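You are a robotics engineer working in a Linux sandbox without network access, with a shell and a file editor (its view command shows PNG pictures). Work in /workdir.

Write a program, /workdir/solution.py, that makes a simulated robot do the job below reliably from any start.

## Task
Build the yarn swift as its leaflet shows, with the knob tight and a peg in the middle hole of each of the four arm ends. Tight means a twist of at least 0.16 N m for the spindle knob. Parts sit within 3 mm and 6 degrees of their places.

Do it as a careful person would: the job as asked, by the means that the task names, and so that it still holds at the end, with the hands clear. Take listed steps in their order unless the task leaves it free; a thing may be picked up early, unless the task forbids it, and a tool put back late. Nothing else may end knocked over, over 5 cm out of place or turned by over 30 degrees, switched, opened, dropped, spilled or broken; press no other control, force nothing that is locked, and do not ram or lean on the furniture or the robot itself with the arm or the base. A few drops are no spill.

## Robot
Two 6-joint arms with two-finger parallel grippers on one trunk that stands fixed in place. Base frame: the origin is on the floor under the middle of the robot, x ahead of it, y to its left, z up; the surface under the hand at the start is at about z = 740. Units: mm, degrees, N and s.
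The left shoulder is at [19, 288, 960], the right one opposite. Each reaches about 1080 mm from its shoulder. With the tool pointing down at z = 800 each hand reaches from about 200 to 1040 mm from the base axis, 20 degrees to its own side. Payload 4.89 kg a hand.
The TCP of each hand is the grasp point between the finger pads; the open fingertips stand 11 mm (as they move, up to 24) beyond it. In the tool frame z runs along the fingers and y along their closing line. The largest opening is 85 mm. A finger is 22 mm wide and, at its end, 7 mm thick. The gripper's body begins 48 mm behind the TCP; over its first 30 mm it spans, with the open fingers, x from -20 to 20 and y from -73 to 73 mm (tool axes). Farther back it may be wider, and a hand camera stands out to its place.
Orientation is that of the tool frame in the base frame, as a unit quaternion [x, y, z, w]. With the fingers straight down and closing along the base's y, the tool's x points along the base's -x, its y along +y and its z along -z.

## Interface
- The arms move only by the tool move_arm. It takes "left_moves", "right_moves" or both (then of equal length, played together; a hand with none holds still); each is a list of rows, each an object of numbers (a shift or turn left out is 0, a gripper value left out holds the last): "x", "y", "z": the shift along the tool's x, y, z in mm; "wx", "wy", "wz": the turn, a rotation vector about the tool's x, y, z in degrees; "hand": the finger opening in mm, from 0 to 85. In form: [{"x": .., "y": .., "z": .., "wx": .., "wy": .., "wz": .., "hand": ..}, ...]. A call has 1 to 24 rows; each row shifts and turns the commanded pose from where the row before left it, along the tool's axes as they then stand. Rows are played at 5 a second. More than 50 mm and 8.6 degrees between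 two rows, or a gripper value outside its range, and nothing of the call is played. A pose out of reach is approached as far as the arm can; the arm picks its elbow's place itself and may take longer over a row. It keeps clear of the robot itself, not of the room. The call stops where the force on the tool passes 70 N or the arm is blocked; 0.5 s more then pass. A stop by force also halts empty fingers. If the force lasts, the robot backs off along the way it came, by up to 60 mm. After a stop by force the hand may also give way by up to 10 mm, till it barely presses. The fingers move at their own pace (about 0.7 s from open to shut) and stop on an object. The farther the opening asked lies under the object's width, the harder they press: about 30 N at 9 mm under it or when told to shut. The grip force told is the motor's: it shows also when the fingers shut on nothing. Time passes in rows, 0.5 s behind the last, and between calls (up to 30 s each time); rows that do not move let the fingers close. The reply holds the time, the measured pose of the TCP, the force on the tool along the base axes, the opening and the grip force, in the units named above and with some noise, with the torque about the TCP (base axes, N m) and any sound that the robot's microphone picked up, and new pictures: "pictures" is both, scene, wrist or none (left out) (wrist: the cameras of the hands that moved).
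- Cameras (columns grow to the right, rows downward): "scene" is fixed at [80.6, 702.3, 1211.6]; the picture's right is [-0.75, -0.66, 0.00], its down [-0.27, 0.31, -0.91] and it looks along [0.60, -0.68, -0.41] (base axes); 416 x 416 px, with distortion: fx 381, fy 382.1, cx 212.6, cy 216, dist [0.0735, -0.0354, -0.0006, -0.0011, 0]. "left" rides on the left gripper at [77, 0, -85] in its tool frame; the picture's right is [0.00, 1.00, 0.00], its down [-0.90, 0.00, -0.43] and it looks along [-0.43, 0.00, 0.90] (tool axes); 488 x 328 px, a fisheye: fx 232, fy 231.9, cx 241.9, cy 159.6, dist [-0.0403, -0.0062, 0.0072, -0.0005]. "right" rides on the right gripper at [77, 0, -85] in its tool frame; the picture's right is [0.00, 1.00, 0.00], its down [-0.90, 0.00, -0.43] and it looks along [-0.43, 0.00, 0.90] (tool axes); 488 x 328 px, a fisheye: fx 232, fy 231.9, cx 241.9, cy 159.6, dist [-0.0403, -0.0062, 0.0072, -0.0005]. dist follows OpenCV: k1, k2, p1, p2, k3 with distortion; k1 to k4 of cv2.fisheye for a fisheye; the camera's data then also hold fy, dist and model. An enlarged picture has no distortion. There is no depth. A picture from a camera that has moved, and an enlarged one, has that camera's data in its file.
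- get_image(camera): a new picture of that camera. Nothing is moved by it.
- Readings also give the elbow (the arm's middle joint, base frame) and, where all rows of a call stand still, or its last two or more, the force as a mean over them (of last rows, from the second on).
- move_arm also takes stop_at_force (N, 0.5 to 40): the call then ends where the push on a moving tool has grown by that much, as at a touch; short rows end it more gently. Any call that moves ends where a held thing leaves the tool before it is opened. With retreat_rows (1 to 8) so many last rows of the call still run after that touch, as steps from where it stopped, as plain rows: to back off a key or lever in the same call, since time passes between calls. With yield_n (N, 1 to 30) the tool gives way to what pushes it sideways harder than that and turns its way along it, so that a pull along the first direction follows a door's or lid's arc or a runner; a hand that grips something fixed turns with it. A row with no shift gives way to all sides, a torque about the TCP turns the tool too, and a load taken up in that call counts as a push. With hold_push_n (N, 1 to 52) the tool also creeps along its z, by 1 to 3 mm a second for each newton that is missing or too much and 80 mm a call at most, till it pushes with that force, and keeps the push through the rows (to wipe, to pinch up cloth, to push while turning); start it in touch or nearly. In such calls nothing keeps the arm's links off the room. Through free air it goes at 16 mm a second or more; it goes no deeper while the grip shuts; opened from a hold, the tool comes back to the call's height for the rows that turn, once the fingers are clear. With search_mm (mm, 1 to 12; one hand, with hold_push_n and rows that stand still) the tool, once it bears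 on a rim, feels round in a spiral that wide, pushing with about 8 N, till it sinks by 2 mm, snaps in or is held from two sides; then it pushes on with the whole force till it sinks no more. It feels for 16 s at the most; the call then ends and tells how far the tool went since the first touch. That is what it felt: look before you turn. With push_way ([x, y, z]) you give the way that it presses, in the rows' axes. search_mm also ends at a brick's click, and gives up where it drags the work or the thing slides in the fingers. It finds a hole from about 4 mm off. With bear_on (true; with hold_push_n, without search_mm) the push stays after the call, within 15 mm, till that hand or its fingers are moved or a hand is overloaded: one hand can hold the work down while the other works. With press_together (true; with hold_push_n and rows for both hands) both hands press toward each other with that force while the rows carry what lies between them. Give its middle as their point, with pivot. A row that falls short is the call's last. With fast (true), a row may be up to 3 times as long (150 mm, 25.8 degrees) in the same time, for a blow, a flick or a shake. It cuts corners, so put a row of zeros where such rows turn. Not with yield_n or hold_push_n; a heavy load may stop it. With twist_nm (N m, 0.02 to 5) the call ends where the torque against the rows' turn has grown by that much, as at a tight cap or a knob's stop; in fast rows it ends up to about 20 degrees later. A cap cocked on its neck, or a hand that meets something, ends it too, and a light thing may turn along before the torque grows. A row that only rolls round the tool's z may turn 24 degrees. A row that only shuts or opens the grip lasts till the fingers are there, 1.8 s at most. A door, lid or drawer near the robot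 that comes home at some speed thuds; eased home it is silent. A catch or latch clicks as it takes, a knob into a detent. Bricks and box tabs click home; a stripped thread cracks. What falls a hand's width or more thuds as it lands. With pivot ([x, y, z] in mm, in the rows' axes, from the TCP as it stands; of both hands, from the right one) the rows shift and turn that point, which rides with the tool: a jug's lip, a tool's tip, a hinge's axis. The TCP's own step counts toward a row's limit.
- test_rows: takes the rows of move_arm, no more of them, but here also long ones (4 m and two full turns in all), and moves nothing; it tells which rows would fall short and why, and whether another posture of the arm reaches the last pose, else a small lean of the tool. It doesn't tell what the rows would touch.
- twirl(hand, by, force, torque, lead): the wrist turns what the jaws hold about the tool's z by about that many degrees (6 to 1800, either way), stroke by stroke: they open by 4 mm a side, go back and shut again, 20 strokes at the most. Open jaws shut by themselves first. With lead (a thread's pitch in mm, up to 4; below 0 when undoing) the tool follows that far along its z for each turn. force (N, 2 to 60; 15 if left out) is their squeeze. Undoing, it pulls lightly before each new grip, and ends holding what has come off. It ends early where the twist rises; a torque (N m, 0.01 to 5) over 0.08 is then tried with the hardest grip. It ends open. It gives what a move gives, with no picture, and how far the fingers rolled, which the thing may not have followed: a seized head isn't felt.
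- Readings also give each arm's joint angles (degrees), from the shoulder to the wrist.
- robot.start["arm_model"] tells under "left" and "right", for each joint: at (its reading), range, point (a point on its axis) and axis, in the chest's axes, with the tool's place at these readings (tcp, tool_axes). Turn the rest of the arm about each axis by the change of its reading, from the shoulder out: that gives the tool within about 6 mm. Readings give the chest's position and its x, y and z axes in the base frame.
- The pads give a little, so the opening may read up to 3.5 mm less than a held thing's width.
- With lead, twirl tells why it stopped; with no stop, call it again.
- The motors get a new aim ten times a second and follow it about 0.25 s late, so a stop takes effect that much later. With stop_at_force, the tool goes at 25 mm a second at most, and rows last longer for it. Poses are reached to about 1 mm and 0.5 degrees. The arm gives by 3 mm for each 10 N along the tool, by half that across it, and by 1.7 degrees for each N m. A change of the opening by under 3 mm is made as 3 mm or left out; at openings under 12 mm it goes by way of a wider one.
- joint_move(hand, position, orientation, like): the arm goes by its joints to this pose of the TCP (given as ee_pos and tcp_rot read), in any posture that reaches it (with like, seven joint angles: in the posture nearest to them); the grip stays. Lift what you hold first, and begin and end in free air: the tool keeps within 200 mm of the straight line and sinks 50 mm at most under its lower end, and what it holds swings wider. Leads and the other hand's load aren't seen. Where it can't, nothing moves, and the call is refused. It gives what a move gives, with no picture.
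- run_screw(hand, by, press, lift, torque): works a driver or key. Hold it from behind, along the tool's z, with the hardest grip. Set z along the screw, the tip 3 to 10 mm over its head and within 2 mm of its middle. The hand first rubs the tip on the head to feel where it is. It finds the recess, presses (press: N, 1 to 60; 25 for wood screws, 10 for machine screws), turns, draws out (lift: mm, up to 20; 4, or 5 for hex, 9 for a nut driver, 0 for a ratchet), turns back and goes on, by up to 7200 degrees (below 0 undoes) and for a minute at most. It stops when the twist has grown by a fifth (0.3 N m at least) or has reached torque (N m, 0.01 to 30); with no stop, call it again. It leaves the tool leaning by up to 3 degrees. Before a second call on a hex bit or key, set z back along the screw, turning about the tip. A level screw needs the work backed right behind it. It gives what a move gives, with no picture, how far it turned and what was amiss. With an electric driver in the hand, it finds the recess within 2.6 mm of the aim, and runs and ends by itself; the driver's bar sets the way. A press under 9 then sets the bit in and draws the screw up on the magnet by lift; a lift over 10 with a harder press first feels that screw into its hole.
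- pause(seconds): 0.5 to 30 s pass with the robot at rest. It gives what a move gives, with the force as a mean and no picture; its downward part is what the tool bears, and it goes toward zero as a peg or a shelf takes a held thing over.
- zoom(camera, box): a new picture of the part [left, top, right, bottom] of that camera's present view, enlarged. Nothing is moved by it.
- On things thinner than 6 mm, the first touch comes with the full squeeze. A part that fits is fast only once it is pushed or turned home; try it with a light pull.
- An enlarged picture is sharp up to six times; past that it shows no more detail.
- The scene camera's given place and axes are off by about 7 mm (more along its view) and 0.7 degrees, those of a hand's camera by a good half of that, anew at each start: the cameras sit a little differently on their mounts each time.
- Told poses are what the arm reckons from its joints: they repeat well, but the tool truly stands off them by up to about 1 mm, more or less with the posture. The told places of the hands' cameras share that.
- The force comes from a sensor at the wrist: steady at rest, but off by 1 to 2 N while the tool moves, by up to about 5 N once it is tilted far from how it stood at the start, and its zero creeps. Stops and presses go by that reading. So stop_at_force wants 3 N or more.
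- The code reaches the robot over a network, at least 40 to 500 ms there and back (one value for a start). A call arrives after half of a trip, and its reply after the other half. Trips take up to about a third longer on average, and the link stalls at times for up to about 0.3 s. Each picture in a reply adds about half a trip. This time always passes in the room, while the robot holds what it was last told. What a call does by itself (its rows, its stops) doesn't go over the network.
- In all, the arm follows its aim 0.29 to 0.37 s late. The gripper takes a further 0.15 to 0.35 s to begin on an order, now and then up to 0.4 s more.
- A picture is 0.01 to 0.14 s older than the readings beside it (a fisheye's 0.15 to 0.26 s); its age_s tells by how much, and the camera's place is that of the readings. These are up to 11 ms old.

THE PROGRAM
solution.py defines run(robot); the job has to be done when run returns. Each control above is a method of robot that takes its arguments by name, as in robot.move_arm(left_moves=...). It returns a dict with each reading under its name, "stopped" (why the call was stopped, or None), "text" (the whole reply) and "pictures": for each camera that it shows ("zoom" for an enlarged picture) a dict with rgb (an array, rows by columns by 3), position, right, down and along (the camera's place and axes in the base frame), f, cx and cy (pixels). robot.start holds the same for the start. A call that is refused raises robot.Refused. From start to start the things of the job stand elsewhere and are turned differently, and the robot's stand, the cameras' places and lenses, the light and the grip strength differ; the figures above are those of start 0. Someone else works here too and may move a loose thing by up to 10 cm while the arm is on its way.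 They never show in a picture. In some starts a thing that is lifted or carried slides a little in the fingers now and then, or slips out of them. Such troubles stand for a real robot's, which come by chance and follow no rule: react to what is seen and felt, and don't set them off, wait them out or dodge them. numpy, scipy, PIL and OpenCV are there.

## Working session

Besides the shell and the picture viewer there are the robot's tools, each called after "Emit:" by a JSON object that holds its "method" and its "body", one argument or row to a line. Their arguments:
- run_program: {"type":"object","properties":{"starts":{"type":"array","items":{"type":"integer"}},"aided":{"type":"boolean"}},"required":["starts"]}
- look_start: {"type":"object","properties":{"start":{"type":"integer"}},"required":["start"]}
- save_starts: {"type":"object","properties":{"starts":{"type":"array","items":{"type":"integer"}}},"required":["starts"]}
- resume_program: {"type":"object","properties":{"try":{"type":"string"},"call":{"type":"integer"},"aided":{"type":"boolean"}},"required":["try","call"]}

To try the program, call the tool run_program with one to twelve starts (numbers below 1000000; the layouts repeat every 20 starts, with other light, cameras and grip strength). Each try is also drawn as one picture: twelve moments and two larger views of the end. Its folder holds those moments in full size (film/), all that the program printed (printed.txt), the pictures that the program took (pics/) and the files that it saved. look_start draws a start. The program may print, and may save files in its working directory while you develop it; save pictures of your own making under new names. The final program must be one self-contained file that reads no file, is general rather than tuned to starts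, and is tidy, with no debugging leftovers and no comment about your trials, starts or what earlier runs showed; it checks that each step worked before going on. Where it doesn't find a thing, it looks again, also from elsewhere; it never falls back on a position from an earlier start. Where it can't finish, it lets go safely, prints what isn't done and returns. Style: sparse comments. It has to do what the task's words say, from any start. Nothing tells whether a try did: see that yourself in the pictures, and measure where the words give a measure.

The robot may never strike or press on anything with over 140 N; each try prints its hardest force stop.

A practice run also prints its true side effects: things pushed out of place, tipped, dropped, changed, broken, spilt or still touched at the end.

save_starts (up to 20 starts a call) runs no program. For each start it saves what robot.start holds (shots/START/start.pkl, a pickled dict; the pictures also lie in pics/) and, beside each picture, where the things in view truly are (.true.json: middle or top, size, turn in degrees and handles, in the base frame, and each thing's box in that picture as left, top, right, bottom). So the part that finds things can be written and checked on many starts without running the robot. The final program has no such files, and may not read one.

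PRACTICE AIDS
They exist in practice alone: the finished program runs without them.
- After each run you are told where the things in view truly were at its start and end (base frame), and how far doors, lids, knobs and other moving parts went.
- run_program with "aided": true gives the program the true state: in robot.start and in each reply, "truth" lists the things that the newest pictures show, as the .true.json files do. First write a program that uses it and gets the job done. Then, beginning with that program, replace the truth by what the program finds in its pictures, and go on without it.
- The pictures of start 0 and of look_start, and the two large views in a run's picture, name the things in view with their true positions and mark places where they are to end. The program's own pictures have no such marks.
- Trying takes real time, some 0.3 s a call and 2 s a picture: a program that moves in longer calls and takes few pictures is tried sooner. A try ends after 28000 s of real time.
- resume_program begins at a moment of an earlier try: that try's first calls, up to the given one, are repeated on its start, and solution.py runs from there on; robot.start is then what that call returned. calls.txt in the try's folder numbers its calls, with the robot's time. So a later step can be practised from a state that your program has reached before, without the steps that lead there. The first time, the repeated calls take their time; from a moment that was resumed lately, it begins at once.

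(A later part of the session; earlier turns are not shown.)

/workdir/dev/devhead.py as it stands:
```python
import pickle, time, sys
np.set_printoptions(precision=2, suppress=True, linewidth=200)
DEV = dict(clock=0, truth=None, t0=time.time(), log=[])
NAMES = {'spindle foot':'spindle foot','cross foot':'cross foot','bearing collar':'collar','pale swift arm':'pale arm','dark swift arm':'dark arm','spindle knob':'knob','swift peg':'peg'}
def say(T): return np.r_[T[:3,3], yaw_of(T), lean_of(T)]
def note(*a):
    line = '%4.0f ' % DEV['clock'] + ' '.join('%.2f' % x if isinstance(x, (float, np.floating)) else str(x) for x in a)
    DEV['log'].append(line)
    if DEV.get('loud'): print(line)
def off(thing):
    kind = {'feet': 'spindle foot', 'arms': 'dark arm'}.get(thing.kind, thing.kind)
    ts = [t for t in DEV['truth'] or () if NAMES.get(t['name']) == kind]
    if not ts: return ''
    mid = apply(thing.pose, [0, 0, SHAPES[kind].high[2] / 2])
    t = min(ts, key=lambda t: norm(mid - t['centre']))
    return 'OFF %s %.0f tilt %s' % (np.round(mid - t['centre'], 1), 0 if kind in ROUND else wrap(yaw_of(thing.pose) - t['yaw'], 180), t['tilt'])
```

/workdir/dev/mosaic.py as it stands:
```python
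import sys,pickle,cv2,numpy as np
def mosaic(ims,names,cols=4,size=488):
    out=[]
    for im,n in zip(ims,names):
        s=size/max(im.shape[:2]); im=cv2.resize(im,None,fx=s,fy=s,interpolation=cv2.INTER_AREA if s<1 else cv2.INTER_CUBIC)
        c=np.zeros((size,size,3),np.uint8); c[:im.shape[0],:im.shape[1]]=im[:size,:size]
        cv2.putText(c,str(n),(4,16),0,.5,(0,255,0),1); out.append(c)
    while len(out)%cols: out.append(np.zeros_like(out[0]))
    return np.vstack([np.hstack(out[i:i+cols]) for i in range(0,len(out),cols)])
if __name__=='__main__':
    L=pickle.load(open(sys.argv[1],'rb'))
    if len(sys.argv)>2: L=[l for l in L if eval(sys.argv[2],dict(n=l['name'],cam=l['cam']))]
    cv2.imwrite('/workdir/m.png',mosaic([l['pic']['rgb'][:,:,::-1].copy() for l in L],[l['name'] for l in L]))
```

```bash
cd /workdir; cat runs/023_start8/notes.txt; cat dev/lib.py; cat layouts.txt
```

```text
   0 mat (array([752. , 112. , 751. ,   1.5,   0. ]), np.float32(0.529209))
   5 spot stand right [ 815.44 -193.5   751.      0.66    0.  ] 0.64 False 
   5 spot pale arm left [616.12 292.86 751.    91.24   0.  ] 0.99 False OFF [-2.9 -2.1 -0. ] 0 tilt 0
  29 mount [ 2.74  4.01  0.85  0.19 -0.07 -0.11  2.35 -3.05  0.06] 18 0.06
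  55 mount [ 0.26  0.33 -7.47  0.13 -0.03 -0.5   2.53 -3.54 -0.19] 18 0.09
  63 spot stand right [ 814.74 -196.09  751.      1.17    0.  ] 0.83 False 
  63 spot spindle foot right [826.48  61.83 751.   121.79   0.  ] 0.78 0.56 OFF [ 0.5 -1.2  0. ] -0 tilt 0
  63 spot cross foot left [822.02 409.83 751.   124.26   0.  ] 0.99 0.22 OFF [ 0.  -0.2 -0. ] 0 tilt 0
  63 spot collar left [686.12 376.91 751.     1.     0.  ] 1.00 False OFF [ 0.1 -0.1  0. ] 0 tilt 0
  63 spot pale arm left [618.6  295.11 751.    91.29   0.  ] 0.99 False OFF [-0.4  0.1 -0. ] 0 tilt 0
  63 spot dark arm right [688.53 -88.66 751.    90.99   0.  ] 0.82 False OFF [-0.5 -0.7  0. ] -0 tilt 0
  63 spot knob right [767.33 -91.91 751.     1.     0.  ] 0.88 False OFF [-0.7 -0.9  0. ] 0 tilt 0
  63 site [ 40. 130.   0. 135.   0.] 22.62
  70 travel left 9.76 1051.00 2
  74 see spindle foot [ 1.03 -0.4  -0.    0.08  0.  ] 0.82 OFF [ 0.3 -0.1 -0. ] -0 tilt 0
  76 see spindle foot [-0.2   0.18 -0.    0.    0.  ] 0.79 OFF [ 0.2 -0.3 -0. ] -0 tilt 0
  80 gripped spindle foot left 8.00 [ 0.4  1.  -0.7]
  84 see spindle foot [ 0.29  0.66 -0.63 -0.44  0.1 ] 0.76 OFF [-0.3  0.8 -0.9] 0 tilt 0
  87 put spindle foot [ 0.13  1.47 -0.72 -0.1   0.02] [-0.1  0.5 -0.3]
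  90 see spindle foot [-0.47  0.29 -0.    0.07  0.  ] 0.72 OFF [-0.1  0.3 -0. ] -0 tilt 0
  93 see cross foot [-0.37 -0.42 -0.    0.06  0.  ] 1.00 OFF [ 0.6 -0.2 -0. ] 0 tilt 0
  96 see cross foot [ 0.16 -0.18 -0.   -0.02  0.  ] 1.00 OFF [ 0.6 -0.  -0. ] 0 tilt 0
  99 gripped cross foot left 40.00 [0.1 0.  1.1]
 105 see spindle foot [-0.33 -0.14 -0.26 -0.01  0.  ] 0.71 OFF [ 0.3  0.2 -0.3] -0 tilt 0
 105 see cross foot [-0.14  0.06 -0.54  0.35  0.24] 1.00 OFF [ 0.8 -0.4 -0.5] 0 tilt 0
 106 arrive [-0.46  0.12 -0.07] [ 0.25 -0.11  0.04]
 108 arrive [0.48 0.24 0.24] [-0.39  0.16  0.15]
 109 arrive [-0.06 -0.58  0.1 ] [ 0.14 -0.07 -0.47]
 118 lower cross foot 7.20 [-1.   1.   0.3] True
 120 felt 3.13 [-0.7 -0.1 -1.7]
 122 lower cross foot 0.23 [-0.8  0.8 -1.3] True
 125 see cross foot [ 0.25  0.25  0.36 -0.27  0.  ] 1.00 OFF [ 0.3 -0.2  0.1] -0 tilt 0
 127 see collar [ 0.32 -0.32  0.   -0.    0.  ] 1.00 OFF [ 0.4 -0.4  0. ] 0 tilt 0
 130 see collar [-0.03  0.28 -0.    0.    0.  ] 0.94 OFF [ 0.4 -0.1 -0. ] 0 tilt 0
 134 gripped collar left 29.50 [-0.7 -0.4  0.2]
 138 see feet [ 0.02 -0.51 -0.21 -0.16  0.  ] 0.88 OFF [ 0.6  0.5 -0.5] 1 tilt 0
 138 see collar [ 1.81  0.93 -1.46 -0.    0.61] 0.81 OFF [ 1.3  0.5 -1.8] 0 tilt 0
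 139 arrive [ 0.33 -0.39  0.38] [ 0.13 -0.05 -0.12]
 141 arrive [ 0.13 -0.24  0.27] [-0.1   0.06 -0.01]
 144 lower collar 45.77 [-0.5  0.9 -0.1] True
 154 felt -1.14 [-0.2  0.7  1.5]
 155 lower collar -1.04 [-0.2  0.6  0.6] True
 158 see collar [-0.58  0.01  0.19 -0.    0.  ] 1.00 OFF [ 0.2 -0.1 -0.3] 0 tilt 0
 162 see pale arm [ 0.53 -0.21 -0.   -0.    0.  ] 0.99 OFF [-0.2  0.6 -0. ] 0 tilt 0
 164 see pale arm [-0.08 -0.15 -0.   -0.03  0.  ] 0.97 OFF [-0.   0.6 -0. ] 0 tilt 0
 168 gripped pale arm left 30.00 [-0.9  0.7  0. ]
 172 see feet [-0.13  0.62  0.63 -0.12  0.  ] 0.88 OFF [ 0.3 -1.   0.2] 1 tilt 0
 172 see pale arm [-0.89  0.3   0.06  0.03  0.78] 0.93 OFF [ 0.4 -0.4 -0.5] 0 tilt 0
 174 arrive [ 0.99  0.6  -0.16] [-0.06  0.05 -0.18]
 175 arrive [-0.56 -0.6   0.18] [-0.1   0.16 -0.18]
 176 arrive [-0.17  0.69  0.8 ] [ 0.11 -0.38 -0.07]
 181 lower pale arm 0.10 [-0.3  0.2  0.4] True
 184 see pale arm [ 1.   -0.12 -0.51 -0.18  0.  ] 0.97 OFF [-0.4 -0.2 -0.3] 0 tilt 0
 187 see dark arm [ 1.08 -0.22 -0.    0.36  0.  ] 0.94 OFF [-0.3  0.4 -0. ] 0 tilt 0
 190 see dark arm [-0.48  0.16 -0.   -0.04  0.  ] 0.97 OFF [-0.4 -0.1 -0. ] 0 tilt 0
 194 gripped dark arm left 30.00 [-0.8  0.1  0.1]
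 203 see pale arm [ 0.55 -0.31 -0.13 -0.21  0.14] 0.93 OFF [ 0.1 -0.4  0. ] 0 tilt 0
 203 see feet [ 0.32 -0.35 -0.23 -0.15  0.  ] 0.71 OFF [ 0.3 -0.5 -0.1] 1 tilt 0
 203 see dark arm [-1.75 -0.15 -1.18 -0.04  0.33] 0.83 OFF [ 1.4  1.4 -1.3] -0 tilt 0
 205 arrive [ 0.36  0.26 -0.58] [0.33 0.43 0.09]
 206 arrive [-0.37  0.27 -0.15] [-0.15 -0.12 -0.02]
 208 arrive [ 0.7  -0.7   0.58] [-0.04 -0.17 -0.17]
 212 lower dark arm 8.28 [-0.4  0.6 -0.1] True
 214 felt 8.20 [0.1 1.  1.8]
 215 lower dark arm 8.28 [-0.2  1.1  0.4] True
 217 felt 8.21 [0.1 1.  0.8]
 218 lower dark arm 8.21 [-0.5  1.   0. ] True
 221 felt 8.24 [-0.5  0.4  2.1]
 222 lower dark arm 8.24 [-0.2  0.5 -0.2] True
 224 felt 8.18 [-0.6  0.4  2.2]
 226 see pale arm [ 0.37  0.23 -0.08  0.17  0.08] 0.88 OFF [-0.1 -0.4 -0.1] -0 tilt 0
 226 see feet [ 0.07  0.22 -0.23  0.01  0.  ] 0.57 OFF [ 0.1 -0.6 -0.3] 1 tilt 0
 226 see dark arm [ 0.79 -0.11 -0.14  0.06  0.17] 0.84 OFF [ 0.1  0.1 -1.3] -0 tilt 0
 228 arrive [-0.09 -0.11 -1.16] [ 0.04  0.22 -0.02]
 231 lower dark arm 7.98 [-0.6  1.4 -0.4] True
 234 felt 7.57 [0.2 1.2 0. ]
 235 lower dark arm 7.27 [-0.1  1.1 -0.1] True
 237 felt 3.61 [-0.7  1.9 -0.2]
 238 lower dark arm -1.13 [-0.8  0.7  0.6] True
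 241 see dark arm [-1.07  0.05 -1.64  0.11  0.  ] 0.95 OFF [ 0.9  1.1 -1.9] -0 tilt 0
 245 see knob [0.39 0.58 0.   0.   0.  ] 0.96 OFF [-0.3 -0.3  0. ] 0 tilt 0
 248 see knob [ 0.06  0.39 -0.    0.    0.  ] 0.96 OFF [-0.2  0.1 -0. ] 0 tilt 0
 252 gripped knob left 30.80 [-0.1  0.6  0.1]
 256 see arms [-0.17  0.58  0.12 -0.29  0.61] 0.77 OFF [ 0.7  0.1 -0.2] -1 tilt 0
 256 see feet [ 0.01 -0.24  0.15  0.13  0.  ] 0.75 OFF [ 0.3  0.5 -0.1] 1 tilt 0
 256 see knob [-0.01 -1.08 -0.74  0.    0.15] 0.73 OFF [ 0.1  0.4 -1. ] 0 tilt 0
 258 arrive [-0.84 -0.03  0.11] [-0.01 -0.15 -0.15]
 260 arrive [0.75 0.13 0.11] [-0.09 -0.07 -0.03]
 261 arrive [-0.33  0.14  0.01] [-0.09  0.09  0.08]
 263 lower knob -0.99 [-0.6  0.5 -1.3] True
 268 see arms [-0.1   0.1   0.31  0.24  0.74] 0.76 OFF [0.5 0.6 0.2] -0 tilt 0
 268 see feet [ 0.12  0.63 -0.3  -0.08  0.  ] 0.68 OFF [-0.3  0.2 -0.5] 1 tilt 0
 286 stroke 0.04 [-0.3  0.7 -0.8] 31.60 None
 302 stroke 0.04 [ 0.1  0.  -0.4] 32.10 None
 302 turning site [-30. -40.   0.] 29.90 728.67
 325 stroke -0.02 [ 2.4  2.2 -0.2] 31.20 None
 341 stroke 0.03 [3.1 1.7 0.8] 31.60 None
 357 stroke 0.02 [-0.4  1.  -0.3] 32.10 None
 372 stroke 0.04 [1.  2.2 3. ] 31.60 None
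 388 stroke 0.10 [-0.6  0.5 -0.6] 31.20 None
 389   twist 0.15 [-1.   0.5  0.2]
 390   twist 0.22 [-0.3  0.  -0.3]
 390 turning site [-30. -40.   0.] 29.90 728.67
 402 spot feet right [730.63  65.22 751.    45.31   0.  ] 0.28 False OFF [ 1.6  0.2 -0. ] -90 tilt 0
 402 spot feet right [837.12 -30.14 751.   140.18   0.  ] 0.09 False OFF [108.1 -95.1   0. ] 5 tilt 0
 402 spot arms right [729.48  63.42 799.    42.61   0.  ] 0.72 False OFF [ 0.5 -1.6 -0. ] -0 tilt 0
 407 spot feet right [729.86  64.21 751.    44.52   0.  ] 0.30 False OFF [ 0.9 -0.8  0. ] 90 tilt 0
 407 spot feet left [626.37 209.24 751.   132.7    0.  ] 0.10 False OFF [-102.6  144.2    0. ] -2 tilt 0
 407 spot arms right [729.87  63.84 799.    42.69   0.  ] 0.71 False OFF [ 0.9 -1.2 -0. ] -0 tilt 0
 413 spot feet right [730.46  62.92 751.   134.69   0.  ] 0.39 False OFF [ 1.5 -2.1  0. ] -0 tilt 0
 413 spot feet right [ 785.38 -127.43  751.     89.67    0.  ] 0.17 False OFF [  56.4 -192.4    0. ] -45 tilt 0
 413 spot arms right [729.94  61.88 799.    42.57   0.  ] 0.67 False OFF [ 0.9 -3.1  0. ] -0 tilt 0
 422 spot feet right [730.18  65.84 751.   135.25   0.  ] 0.47 False OFF [1.2 0.8 0. ] 0 tilt 0
 422 spot feet right [799.73 -15.21 751.   121.39   0.  ] 0.10 False OFF [ 70.7 -80.2   0. ] -14 tilt 0
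 422 spot arms right [729.37  64.48 799.    42.77   0.  ] 0.73 False OFF [ 0.4 -0.5 -0. ] -0 tilt 0
 422 TROUBLE not found: swift
 428 spot feet right [730.84  65.47 751.    45.31   0.  ] 0.31 False OFF [ 1.8  0.5 -0. ] -90 tilt 0
 428 spot feet right [ 836.86 -123.24  751.     94.93    0.  ] 0.04 False OFF [ 107.9 -188.2    0. ] -40 tilt 0
 428 spot arms right [729.53  63.43 799.    42.58   0.  ] 0.72 False OFF [ 0.5 -1.6 -0. ] -0 tilt 0
 433 spot feet right [730.1   64.27 751.    44.59   0.  ] 0.29 False OFF [ 1.1 -0.7  0. ] 90 tilt 0
 433 spot feet left [624.1  200.85 751.   132.57   0.  ] 0.13 False OFF [-104.9  135.9    0. ] -2 tilt 0
 433 spot arms right [730.15  63.92 799.    42.69   0.  ] 0.70 False OFF [ 1.1 -1.1 -0. ] -0 tilt 0
 439 spot feet right [730.63  63.23 751.   134.71   0.  ] 0.41 False OFF [ 1.6 -1.8  0. ] -0 tilt 0
 439 spot feet right [ 954.77 -136.    751.     89.44    0.  ] 0.17 False OFF [ 225.8 -201.     0. ] -46 tilt 0
 439 spot arms right [730.07  62.13 799.    42.52   0.  ] 0.71 False OFF [ 1.1 -2.9 -0. ] -0 tilt 0
 448 spot feet right [730.08  66.05 751.   135.23   0.  ] 0.52 False OFF [1.1 1.  0. ] 0 tilt 0
 448 spot feet left [841.85 154.94 751.    32.44   0.  ] 0.13 False OFF [112.8  89.9   0. ] 77 tilt 0
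 448 spot arms right [729.12  64.77 799.    42.75   0.  ] 0.75 False OFF [ 0.1 -0.2 -0. ] -0 tilt 0
 448 TROUBLE not found: swift
 454 spot feet right [730.68  65.16 751.    45.32   0.  ] 0.29 False OFF [ 1.7  0.2 -0. ] -90 tilt 0
 454 spot feet right [ 812.1  -130.74  751.     76.35    0.  ] 0.08 False OFF [  83.1 -195.7    0. ] -59 tilt 0
 454 spot arms right [729.26  63.22 799.    42.6    0.  ] 0.72 False OFF [ 0.3 -1.8 -0. ] -0 tilt 0
 459 spot feet right [729.97  64.55 751.    44.61   0.  ] 0.32 False OFF [ 1.  -0.5  0. ] 90 tilt 0
 459 spot feet left [630.34 209.07 751.   131.23   0.  ] 0.09 False OFF [-98.7 144.1   0. ] -4 tilt 0
 459 spot arms right [729.98  64.01 799.    42.67   0.  ] 0.71 False OFF [ 1. -1. -0.] -0 tilt 0
 465 spot feet right [730.25  63.25 751.   134.82   0.  ] 0.40 False OFF [ 1.2 -1.7  0. ] -0 tilt 0
 465 spot feet right [ 845.65 -315.44  751.      0.89    0.  ] 0.17 False OFF [ 116.6 -380.4    0. ] 46 tilt 0
 465 spot arms right [729.76  62.41 799.    42.58   0.  ] 0.69 False OFF [ 0.8 -2.6 -0. ] -0 tilt 0
 474 spot feet right [730.08  65.7  751.   135.22   0.  ] 0.49 False OFF [1.1 0.7 0. ] 0 tilt 0
 474 spot feet right [860.39 -61.83 751.   135.99   0.  ] 0.12 False OFF [ 131.4 -126.8   -0. ] 1 tilt 0
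 474 spot arms right [729.18  64.46 799.    42.74   0.  ] 0.74 False OFF [ 0.2 -0.5 -0. ] -0 tilt 0
 474 TROUBLE not found: swift
 480 spot feet right [730.68  65.28 751.    45.3    0.  ] 0.31 False OFF [ 1.7  0.3 -0. ] -90 tilt 0
 480 spot feet right [ 837.05 -123.42  751.     94.98    0.  ] 0.06 False OFF [ 108.  -188.4    0. ] -40 tilt 0
 480 spot arms right [729.31  63.37 799.    42.62   0.  ] 0.74 False OFF [ 0.3 -1.6 -0. ] -0 tilt 0
 485 spot feet right [729.86  64.73 751.    44.54   0.  ] 0.26 False OFF [ 0.9 -0.3  0. ] 90 tilt 0
 485 spot feet right [652.37 -16.93 751.    54.7    0.  ] 0.10 False OFF [-76.6 -81.9   0. ] -80 tilt 0
 485 spot arms right [729.91  64.22 799.    42.68   0.  ] 0.73 False OFF [ 0.9 -0.8 -0. ] -0 tilt 0
 491 spot feet right [730.81  63.46 751.   134.73   0.  ] 0.41 False OFF [ 1.8 -1.5  0. ] -0 tilt 0
 491 spot feet right [848.5    7.63 751.   132.61   0.  ] 0.28 False OFF [119.5 -57.4   0. ] -2 tilt 0
 491 spot arms right [730.24  62.42 799.    42.54   0.  ] 0.68 False OFF [ 1.2 -2.6 -0. ] -0 tilt 0
 500 spot feet right [729.96  65.99 751.   135.23   0.  ] 0.47 False OFF [1. 1. 0.] 0 tilt 0
 500 spot feet right [829.94   2.68 751.   120.1    0.  ] 0.11 False OFF [100.9 -62.3   0. ] -15 tilt 0
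 500 spot arms right [728.96  64.51 799.    42.73   0.  ] 0.74 False OFF [-0.  -0.5  0. ] -0 tilt 0
 500 TROUBLE not found: swift
 506 spot feet right [730.84  65.51 751.    45.38   0.  ] 0.24 False OFF [ 1.8  0.5 -0. ] -90 tilt 0
 506 spot feet right [ 811.81 -130.37  751.     76.65    0.  ] 0.09 False OFF [  82.8 -195.4    0. ] -58 tilt 0
 506 spot arms right [729.34  63.36 799.    42.62   0.  ] 0.70 False OFF [ 0.3 -1.6 -0. ] -0 tilt 0
 512 spot feet right [729.88  64.42 751.    44.5    0.  ] 0.28 False OFF [ 0.9 -0.6  0. ] 89 tilt 0
 512 spot feet left [632.77 202.96 751.   132.72   0.  ] 0.14 False OFF [-96.2 138.    0. ] -2 tilt 0
 512 spot arms right [729.82  63.92 799.    42.67   0.  ] 0.68 False OFF [ 0.8 -1.1 -0. ] -0 tilt 0
 518 spot feet right [730.34  63.69 751.   134.84   0.  ] 0.38 False OFF [ 1.3 -1.3 -0. ] -0 tilt 0
 518 spot feet right [ 845.77 -315.23  751.      0.9     0.  ] 0.19 False OFF [ 116.8 -380.2    0. ] 46 tilt 0
 518 spot arms right [729.95  62.26 799.    42.54   0.  ] 0.68 False OFF [ 1.  -2.7  0. ] -0 tilt 0
 526 spot feet right [730.1   65.84 751.   135.24   0.  ] 0.47 False OFF [1.1 0.8 0. ] 0 tilt 0
 526 spot feet right [863.84 -69.59 751.   132.31   0.  ] 0.12 False OFF [ 134.8 -134.6    0. ] -3 tilt 0
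 526 spot arms right [729.08  64.53 799.    42.73   0.  ] 0.74 False OFF [ 0.1 -0.5 -0. ] -0 tilt 0
 526 TROUBLE not found: swift
import glob, pickle, sys
for f in sorted(glob.glob('/workdir/src/[a-g]_*.py')): exec(compile(open(f).read(), f, 'exec'))
exec(open('/workdir/dev/devhead.py').read())
DEV['loud'] = True
sys.path.insert(0, '/workdir/dev')
from mosaic import mosaic
def load(run): return pickle.load(open(glob.glob(f'/workdir/runs/{run}/log.pkl')[0], 'rb'))
def show(ims, names=None, cols=4, size=488, out='/workdir/m.png'):
    ims = [np.ascontiguousarray(np.clip(i, 0, 255).astype(np.uint8)[:, :, ::-1]) for i in ims]
    cv2.imwrite(out, mosaic(ims, names or ['']*len(ims), cols, size))
def true_pose(truth, n, k=0):
    t = [t for t in truth if t['name'] == n][k]
    return level(*t['centre'], t['yaw'])
def draw(view, things, others=(), up=1):
    im = cv2.resize(view.rgb, None, fx=up, fy=up, interpolation=cv2.INTER_CUBIC) if up != 1 else view.rgb.copy()
    im = 255*(np.clip(im, 0, 255)/255)**.75
    for t in things:
        P = apply(t.pose, t.shape.outline(apply(inv(t.pose), view.eye)))
        ok = ~hidden(view, P[:,2], [t, *others, *view.blinds])
        for u, v in view.project(P[ok][:, ::2].reshape(-1,3)):
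            u, v = int(round((u+.5)*up-.5)), int(round((v+.5)*up-.5))
            if 0 <= v < im.shape[0] and 0 <= u < im.shape[1]: im[v, u] = (0,255,0)
    return im
def true_things(truth):
    return [Thing(NAMES[t['name']], level(*t['centre'][:2], t['foot_top_z'][0], t['yaw'])) for t in truth if t['name'] in NAMES]
0 [545.6, 129.1, 1011.3] [506.1, -328.3, 1061.8] [  80.6  702.3 1211.6]
 | spindle foot 786,3 y80 | cross foot 677,273 y92 | bearing collar 597,314 y39 | pale arm 526,248 y-89 | dark arm 595,-135 y-89 | peg 691,-213 y-89 | peg 692,-273 y-89 | peg 751,-212 y-89 | peg 752,-272 y-89 | spindle knob 667,-95 y-16 | board 665,61 y-89[820.0, 340.0, 27.0]
1 [543.3, 137.1, 1032.7] [530.8, -352.2, 1092.4] [ 226.6  707.5 1182.5]
 | spindle foot 887,-127 y89 | cross foot 851,212 y-86 | bearing collar 732,284 y-125 | pale arm 625,200 y-90 | dark arm 683,-185 y-90 | peg 777,-266 y-90 | peg 776,-326 y-90 | peg 837,-266 y-90 | peg 836,-326 y-90 | spindle knob 748,-137 y74 | board 759,9 y-90
2 [531.5, 178.3, 1090.3] [538.5, -267.1, 1014.7] [  56.1 -476.3 1272.5]
 | spindle foot 802,-34 y86 | cross foot 655,480 y-118 | bearing collar 778,370 y-100 | pale arm 521,350 y-91 | dark arm 577,-36 y-91 | peg 670,-117 y-91 | peg 670,-177 y-91 | peg 730,-118 y-91 | peg 729,-178 y-91 | spindle knob 632,23 y-90 | board 654,158 y-91
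3 [582.2, 144.5, 1032.6] [588.1, -393.2, 1047.1] [   6.5  674.6 1158.5]
 | spindle foot 747,-21 y65 | cross foot 747,302 y86 | bearing collar 609,251 y-84 | pale arm 513,192 y-90 | dark arm 562,-2 y-91 | peg 668,-273 y-90 | peg 668,-333 y-90 | peg 728,-273 y-90 | peg 728,-333 y-90 | spindle knob 639,-147 y119 | board 648,2 y-90 | leaflet 968,153 y-90
4 [699.5, 291.7, 1006.5] [665.6, -377.9, 1048.9] [ 203.7 -686.5 1074.1]
 | spindle foot 883,69 y-77 | cross foot 791,358 y-93 | bearing collar 894,313 y-43 | pale arm 634,254 y-91 | dark arm 691,-132 y-91 | peg 784,-213 y-91 | peg 784,-273 y-91 | peg 844,-213 y-91 | peg 844,-273 y-91 | spindle knob 748,-118 y88 | board 767,63 y-91 | leaflet 1076,157 y-91
5 [650.4, 376.1, 1009.7] [670.6, -212.4, 1004.6] [  16.4  838.  1070.3]
 | spindle foot 670,237 y5 | cross foot 645,415 y-90 | bearing collar 583,481 y72 | pale arm 475,350 y-90 | dark arm 536,-35 y-90 | peg 630,-115 y-90 | peg 630,-175 y-90 | peg 690,-115 y-90 | peg 690,-175 y-90 | spindle knob 590,-33 y-35 | leaflet 925,264 y-92 | board 610,160 y-90 ??{'name': 'yellow baby jumper', 'centre': [922.0, -109.0, 769.0], 'corners': [[833.0, -151.0, 749.0], [992.0, -219.0, 749.0], [1016.0, -128.0, 750.0], [894.0, -29.0, 746.0]], 'top_z': 834.0, 'own_corners': [[881.0, -38.0, 746.0], [988.0, -220.0, 749.0], [973.0, -80.0, 748.0], [965.0, -81.0, 745.0]], 'lies_open': 0.21, 'neck': [959.0, -52.0, 759.0], 'box': [238, 212, 329, 276]} | finishing basket 925,-125 y-90
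6 [532.5, 175.6, 1074.1] [683.3, -275.3, 1000.4] [ 126.1  798.2 1060. ]
 | spindle foot 721,81 y-130 | cross foot 699,395 y-154 | bearing collar 712,261 y-55 | pale arm 525,250 y-90 | dark arm 586,-135 y-90 | peg 680,-215 y-90 | peg 680,-275 y-90 | peg 740,-215 y-90 | peg 740,-275 y-90 | spindle knob 636,-125 y-98 ??{'name': 'yellow baby jumper', 'centre': [972.0, -209.0, 769.0], 'corners': [[883.0, -251.0, 749.0], [1042.0, -319.0, 749.0], [1066.0, -228.0, 750.0], [944.0, -129.0, 746.0]], 'top_z': 834.0, 'own_corners': [[931.0, -138.0, 746.0], [1038.0, -320.0, 749.0], [1023.0, -180.0, 748.0], [1015.0, -181.0, 745.0]], 'lies_open': 0.21, 'neck': [1009.0, -152.0, 759.0], 'box': [226, 230, 316, 286]} | board 660,60 y-90 | finishing basket 975,-225 y-90
7 [519.3, 209.6, 1044.4] [654.0, -209.6, 1018.1] [ 117.4 -493.1 1191.6]
 | spindle foot 867,166 y94 | cross foot 770,414 y94 | bearing collar 708,436 y-170 | pale arm 615,295 y-88 | dark arm 687,-88 y-88 | peg 783,-165 y-88 | peg 785,-225 y-88 | peg 843,-164 y-88 | peg 845,-224 y-88 | spindle knob 768,-67 y115 | board 756,109 y-88
8 [652.1, 333.2, 1096.8] [631.0, -345.6, 1053.9] [  64.6  700.1 1185.8]
 | spindle foot 826,63 y122 | cross foot 822,410 y-56 | bearing collar 686,377 y-31 | pale arm 619,295 y-89 | dark arm 689,-88 y-89 | peg 784,-166 y-89 | peg 786,-226 y-89 | peg 844,-165 y-89 | peg 846,-225 y-89 | spindle knob 768,-91 y-89 | board 758,108 y-89
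9 [584.6, 319.5, 1097.4] [624.8, -204.7, 992.1] [ 566.6  901.  1292. ]
 | spindle foot 905,171 y-83 | cross foot 794,412 y12 | bearing collar 798,307 y-149 | pale arm 632,303 y-90 | dark arm 690,-83 y-90 | peg 784,-164 y-90 | peg 783,-224 y-90 | peg 844,-164 y-90 | peg 843,-224 y-90 | spindle knob 765,-56 y142 | board 766,112 y-90
10 [532.4, 175.6, 1089.1] [564.7, -300.2, 1066.8] [ 144.5 -709.1 1179.6]
 | spindle foot 715,-30 y-94 | cross foot 711,299 y-104 | bearing collar 573,268 y87 | pale arm 520,190 y-89 | dark arm 590,-194 y-89 | peg 686,-271 y-89 | peg 687,-331 y-89 | peg 746,-270 y-89 | peg 747,-330 y-89 | spindle knob 669,-197 y-89 | board 659,3 y-89
11 [514.2, 223.7, 1098.3] [636.8, -350.1, 999.0] [ 259.9 -717.  1095.1]
 | spindle foot 802,38 y70 | cross foot 760,346 y-104 | bearing collar 660,318 y-74 | pale arm 575,250 y-90 | dark arm 636,-135 y-90 | peg 730,-215 y-90 | peg 730,-275 y-90 | peg 790,-215 y-90 | peg 790,-275 y-90 | spindle knob 718,-162 y136 | board 710,60 y-90
12 [586.2, 231.1, 1031.3] [370.0, -635.2, 1043.5] [ -21.2  666.5 1311.9]
 | spindle foot 798,50 y-45 | cross foot 801,348 y-75 | bearing collar 707,336 y-59 | pale arm 613,240 y-90 | dark arm 675,-145 y-90 | peg 769,-225 y-90 | peg 769,-285 y-90 | peg 829,-225 y-90 | peg 829,-285 y-90 | spindle knob 724,-97 y-166 | board 748,50 y-90
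13 [611.8, 107.2, 1017.6] [611.7, -422.5, 1056.0] [  125.1 -1166.5  1203.2]
 | spindle foot 716,84 y-98 | cross foot 642,215 y-91 | bearing collar 585,277 y-85 | pale arm 470,154 y-91 | dark arm 523,-232 y-91 | peg 616,-314 y-91 | peg 615,-374 y-91 | peg 676,-315 y-91 | peg 675,-375 y-91 | spindle knob 587,-218 y13 | board 602,-39 y-91 | leaflet 916,130 y-89 ??{'name': 'yellow baby jumper', 'centre': [922.0, -309.0, 769.0], 'corners': [[833.0, -351.0, 749.0], [992.0, -419.0, 749.0], [1016.0, -328.0, 750.0], [894.0, -229.0, 746.0]], 'top_z': 834.0, 'own_corners': [[881.0, -238.0, 746.0], [988.0, -420.0, 749.0], [973.0, -280.0, 748.0], [965.0, -281.0, 745.0]], 'lies_open': 0.21, 'neck': [959.0, -252.0, 759.0], 'box': [244, 218, 325, 272]} | finishing basket 925,-325 y-90
14 [665.3, 218.5, 1061.3] [494.5, -264.8, 1062.0] [ 131.   734.5 1163.2]
 | spindle foot 911,19 y-86 | cross foot 843,315 y80 | bearing collar 740,322 y-89 | pale arm 629,295 y-89 | dark arm 695,-90 y-89 | peg 790,-168 y-89 | peg 790,-228 y-89 | peg 850,-168 y-89 | peg 850,-228 y-89 | spindle knob 774,-94 y-89 | board 766,106 y-89
15 [698.2, 398.6, 1003.0] [639.4, -145.9, 1001.5] [ 228.4  884.8 1207.6]
 | spindle foot 755,170 y-43 | cross foot 731,424 y-88 | bearing collar 652,366 y103 | pale arm 564,353 y-88 | dark arm 638,-29 y-88 | peg 735,-106 y-88 | peg 737,-166 y-88 | peg 795,-104 y-88 | peg 797,-164 y-88 | spindle knob 717,-32 y-88 | board 705,168 y-88 | leaflet 1022,305 y-92 ??{'name': 'yellow baby jumper', 'centre': [1022.0, -109.0, 769.0], 'corners': [[933.0, -151.0, 749.0], [1092.0, -219.0, 749.0], [1116.0, -128.0, 750.0], [994.0, -29.0, 746.0]], 'top_z': 834.0, 'own_corners': [[981.0, -38.0, 746.0], [1088.0, -220.0, 749.0], [1073.0, -80.0, 748.0], [1065.0, -81.0, 745.0]], 'lies_open': 0.21, 'neck':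 [1059.0, -52.0, 759.0], 'box': [212, 268, 293, 308]}
16 [534.1, 169.7, 1051.4] [570.0, -315.3, 993.4] [ 198.  -652.4 1284.2]
 | spindle foot 703,18 y-70 | cross foot 656,354 y-93 | bearing collar 779,295 y-140 | pale arm 521,234 y-89 | dark arm 588,-150 y-89 | peg 684,-229 y-89 | peg 684,-289 y-89 | peg 744,-228 y-89 | peg 744,-288 y-89 | spindle knob 664,-173 y-74 | board 659,46 y-89
17 [549.6, 106.2, 1059.6] [577.2, -384.5, 1029.4] [ 106.8 1054.4 1349.3]
 | spindle foot 774,-12 y101 | cross foot 770,269 y110 | bearing collar 634,315 y-177 | pale arm 514,199 y-90 | dark arm 578,-186 y-90 | peg 672,-265 y-90 | peg 673,-325 y-90 | peg 732,-265 y-90 | peg 733,-325 y-90 | spindle knob 657,-190 y-90 | board 650,10 y-90
18 [583.2, 280.3, 1092.4] [516.2, -218.2, 1063.9] [  85.8 -550.7 1209.5]
 | spindle foot 724,83 y-120 | cross foot 690,365 y-91 | bearing collar 758,366 y41 | pale arm 518,304 y-91 | dark arm 570,-82 y-91 | peg 663,-164 y-91 | peg 661,-224 y-91 | peg 723,-166 y-91 | peg 721,-226 y-91 | spindle knob 661,-106 y-81 | board 649,111 y-91
19 [540.1, 149.6, 1079.3] [606.2, -343.2, 1102.1] [ 310.3  888.1 1075.6]
 | spindle foot 670,169 y-100 | cross foot 618,389 y-19 | bearing collar 507,261 y25 | pale arm 440,78 y-88 | dark arm 531,-152 y-88 | peg 627,-229 y-88 | peg 629,-289 y-88 | peg 687,-227 y-88 | peg 689,-287 y-88 | spindle knob 590,-154 y-54 | board 599,46 y-88 | leaflet 909,198 y-93
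```

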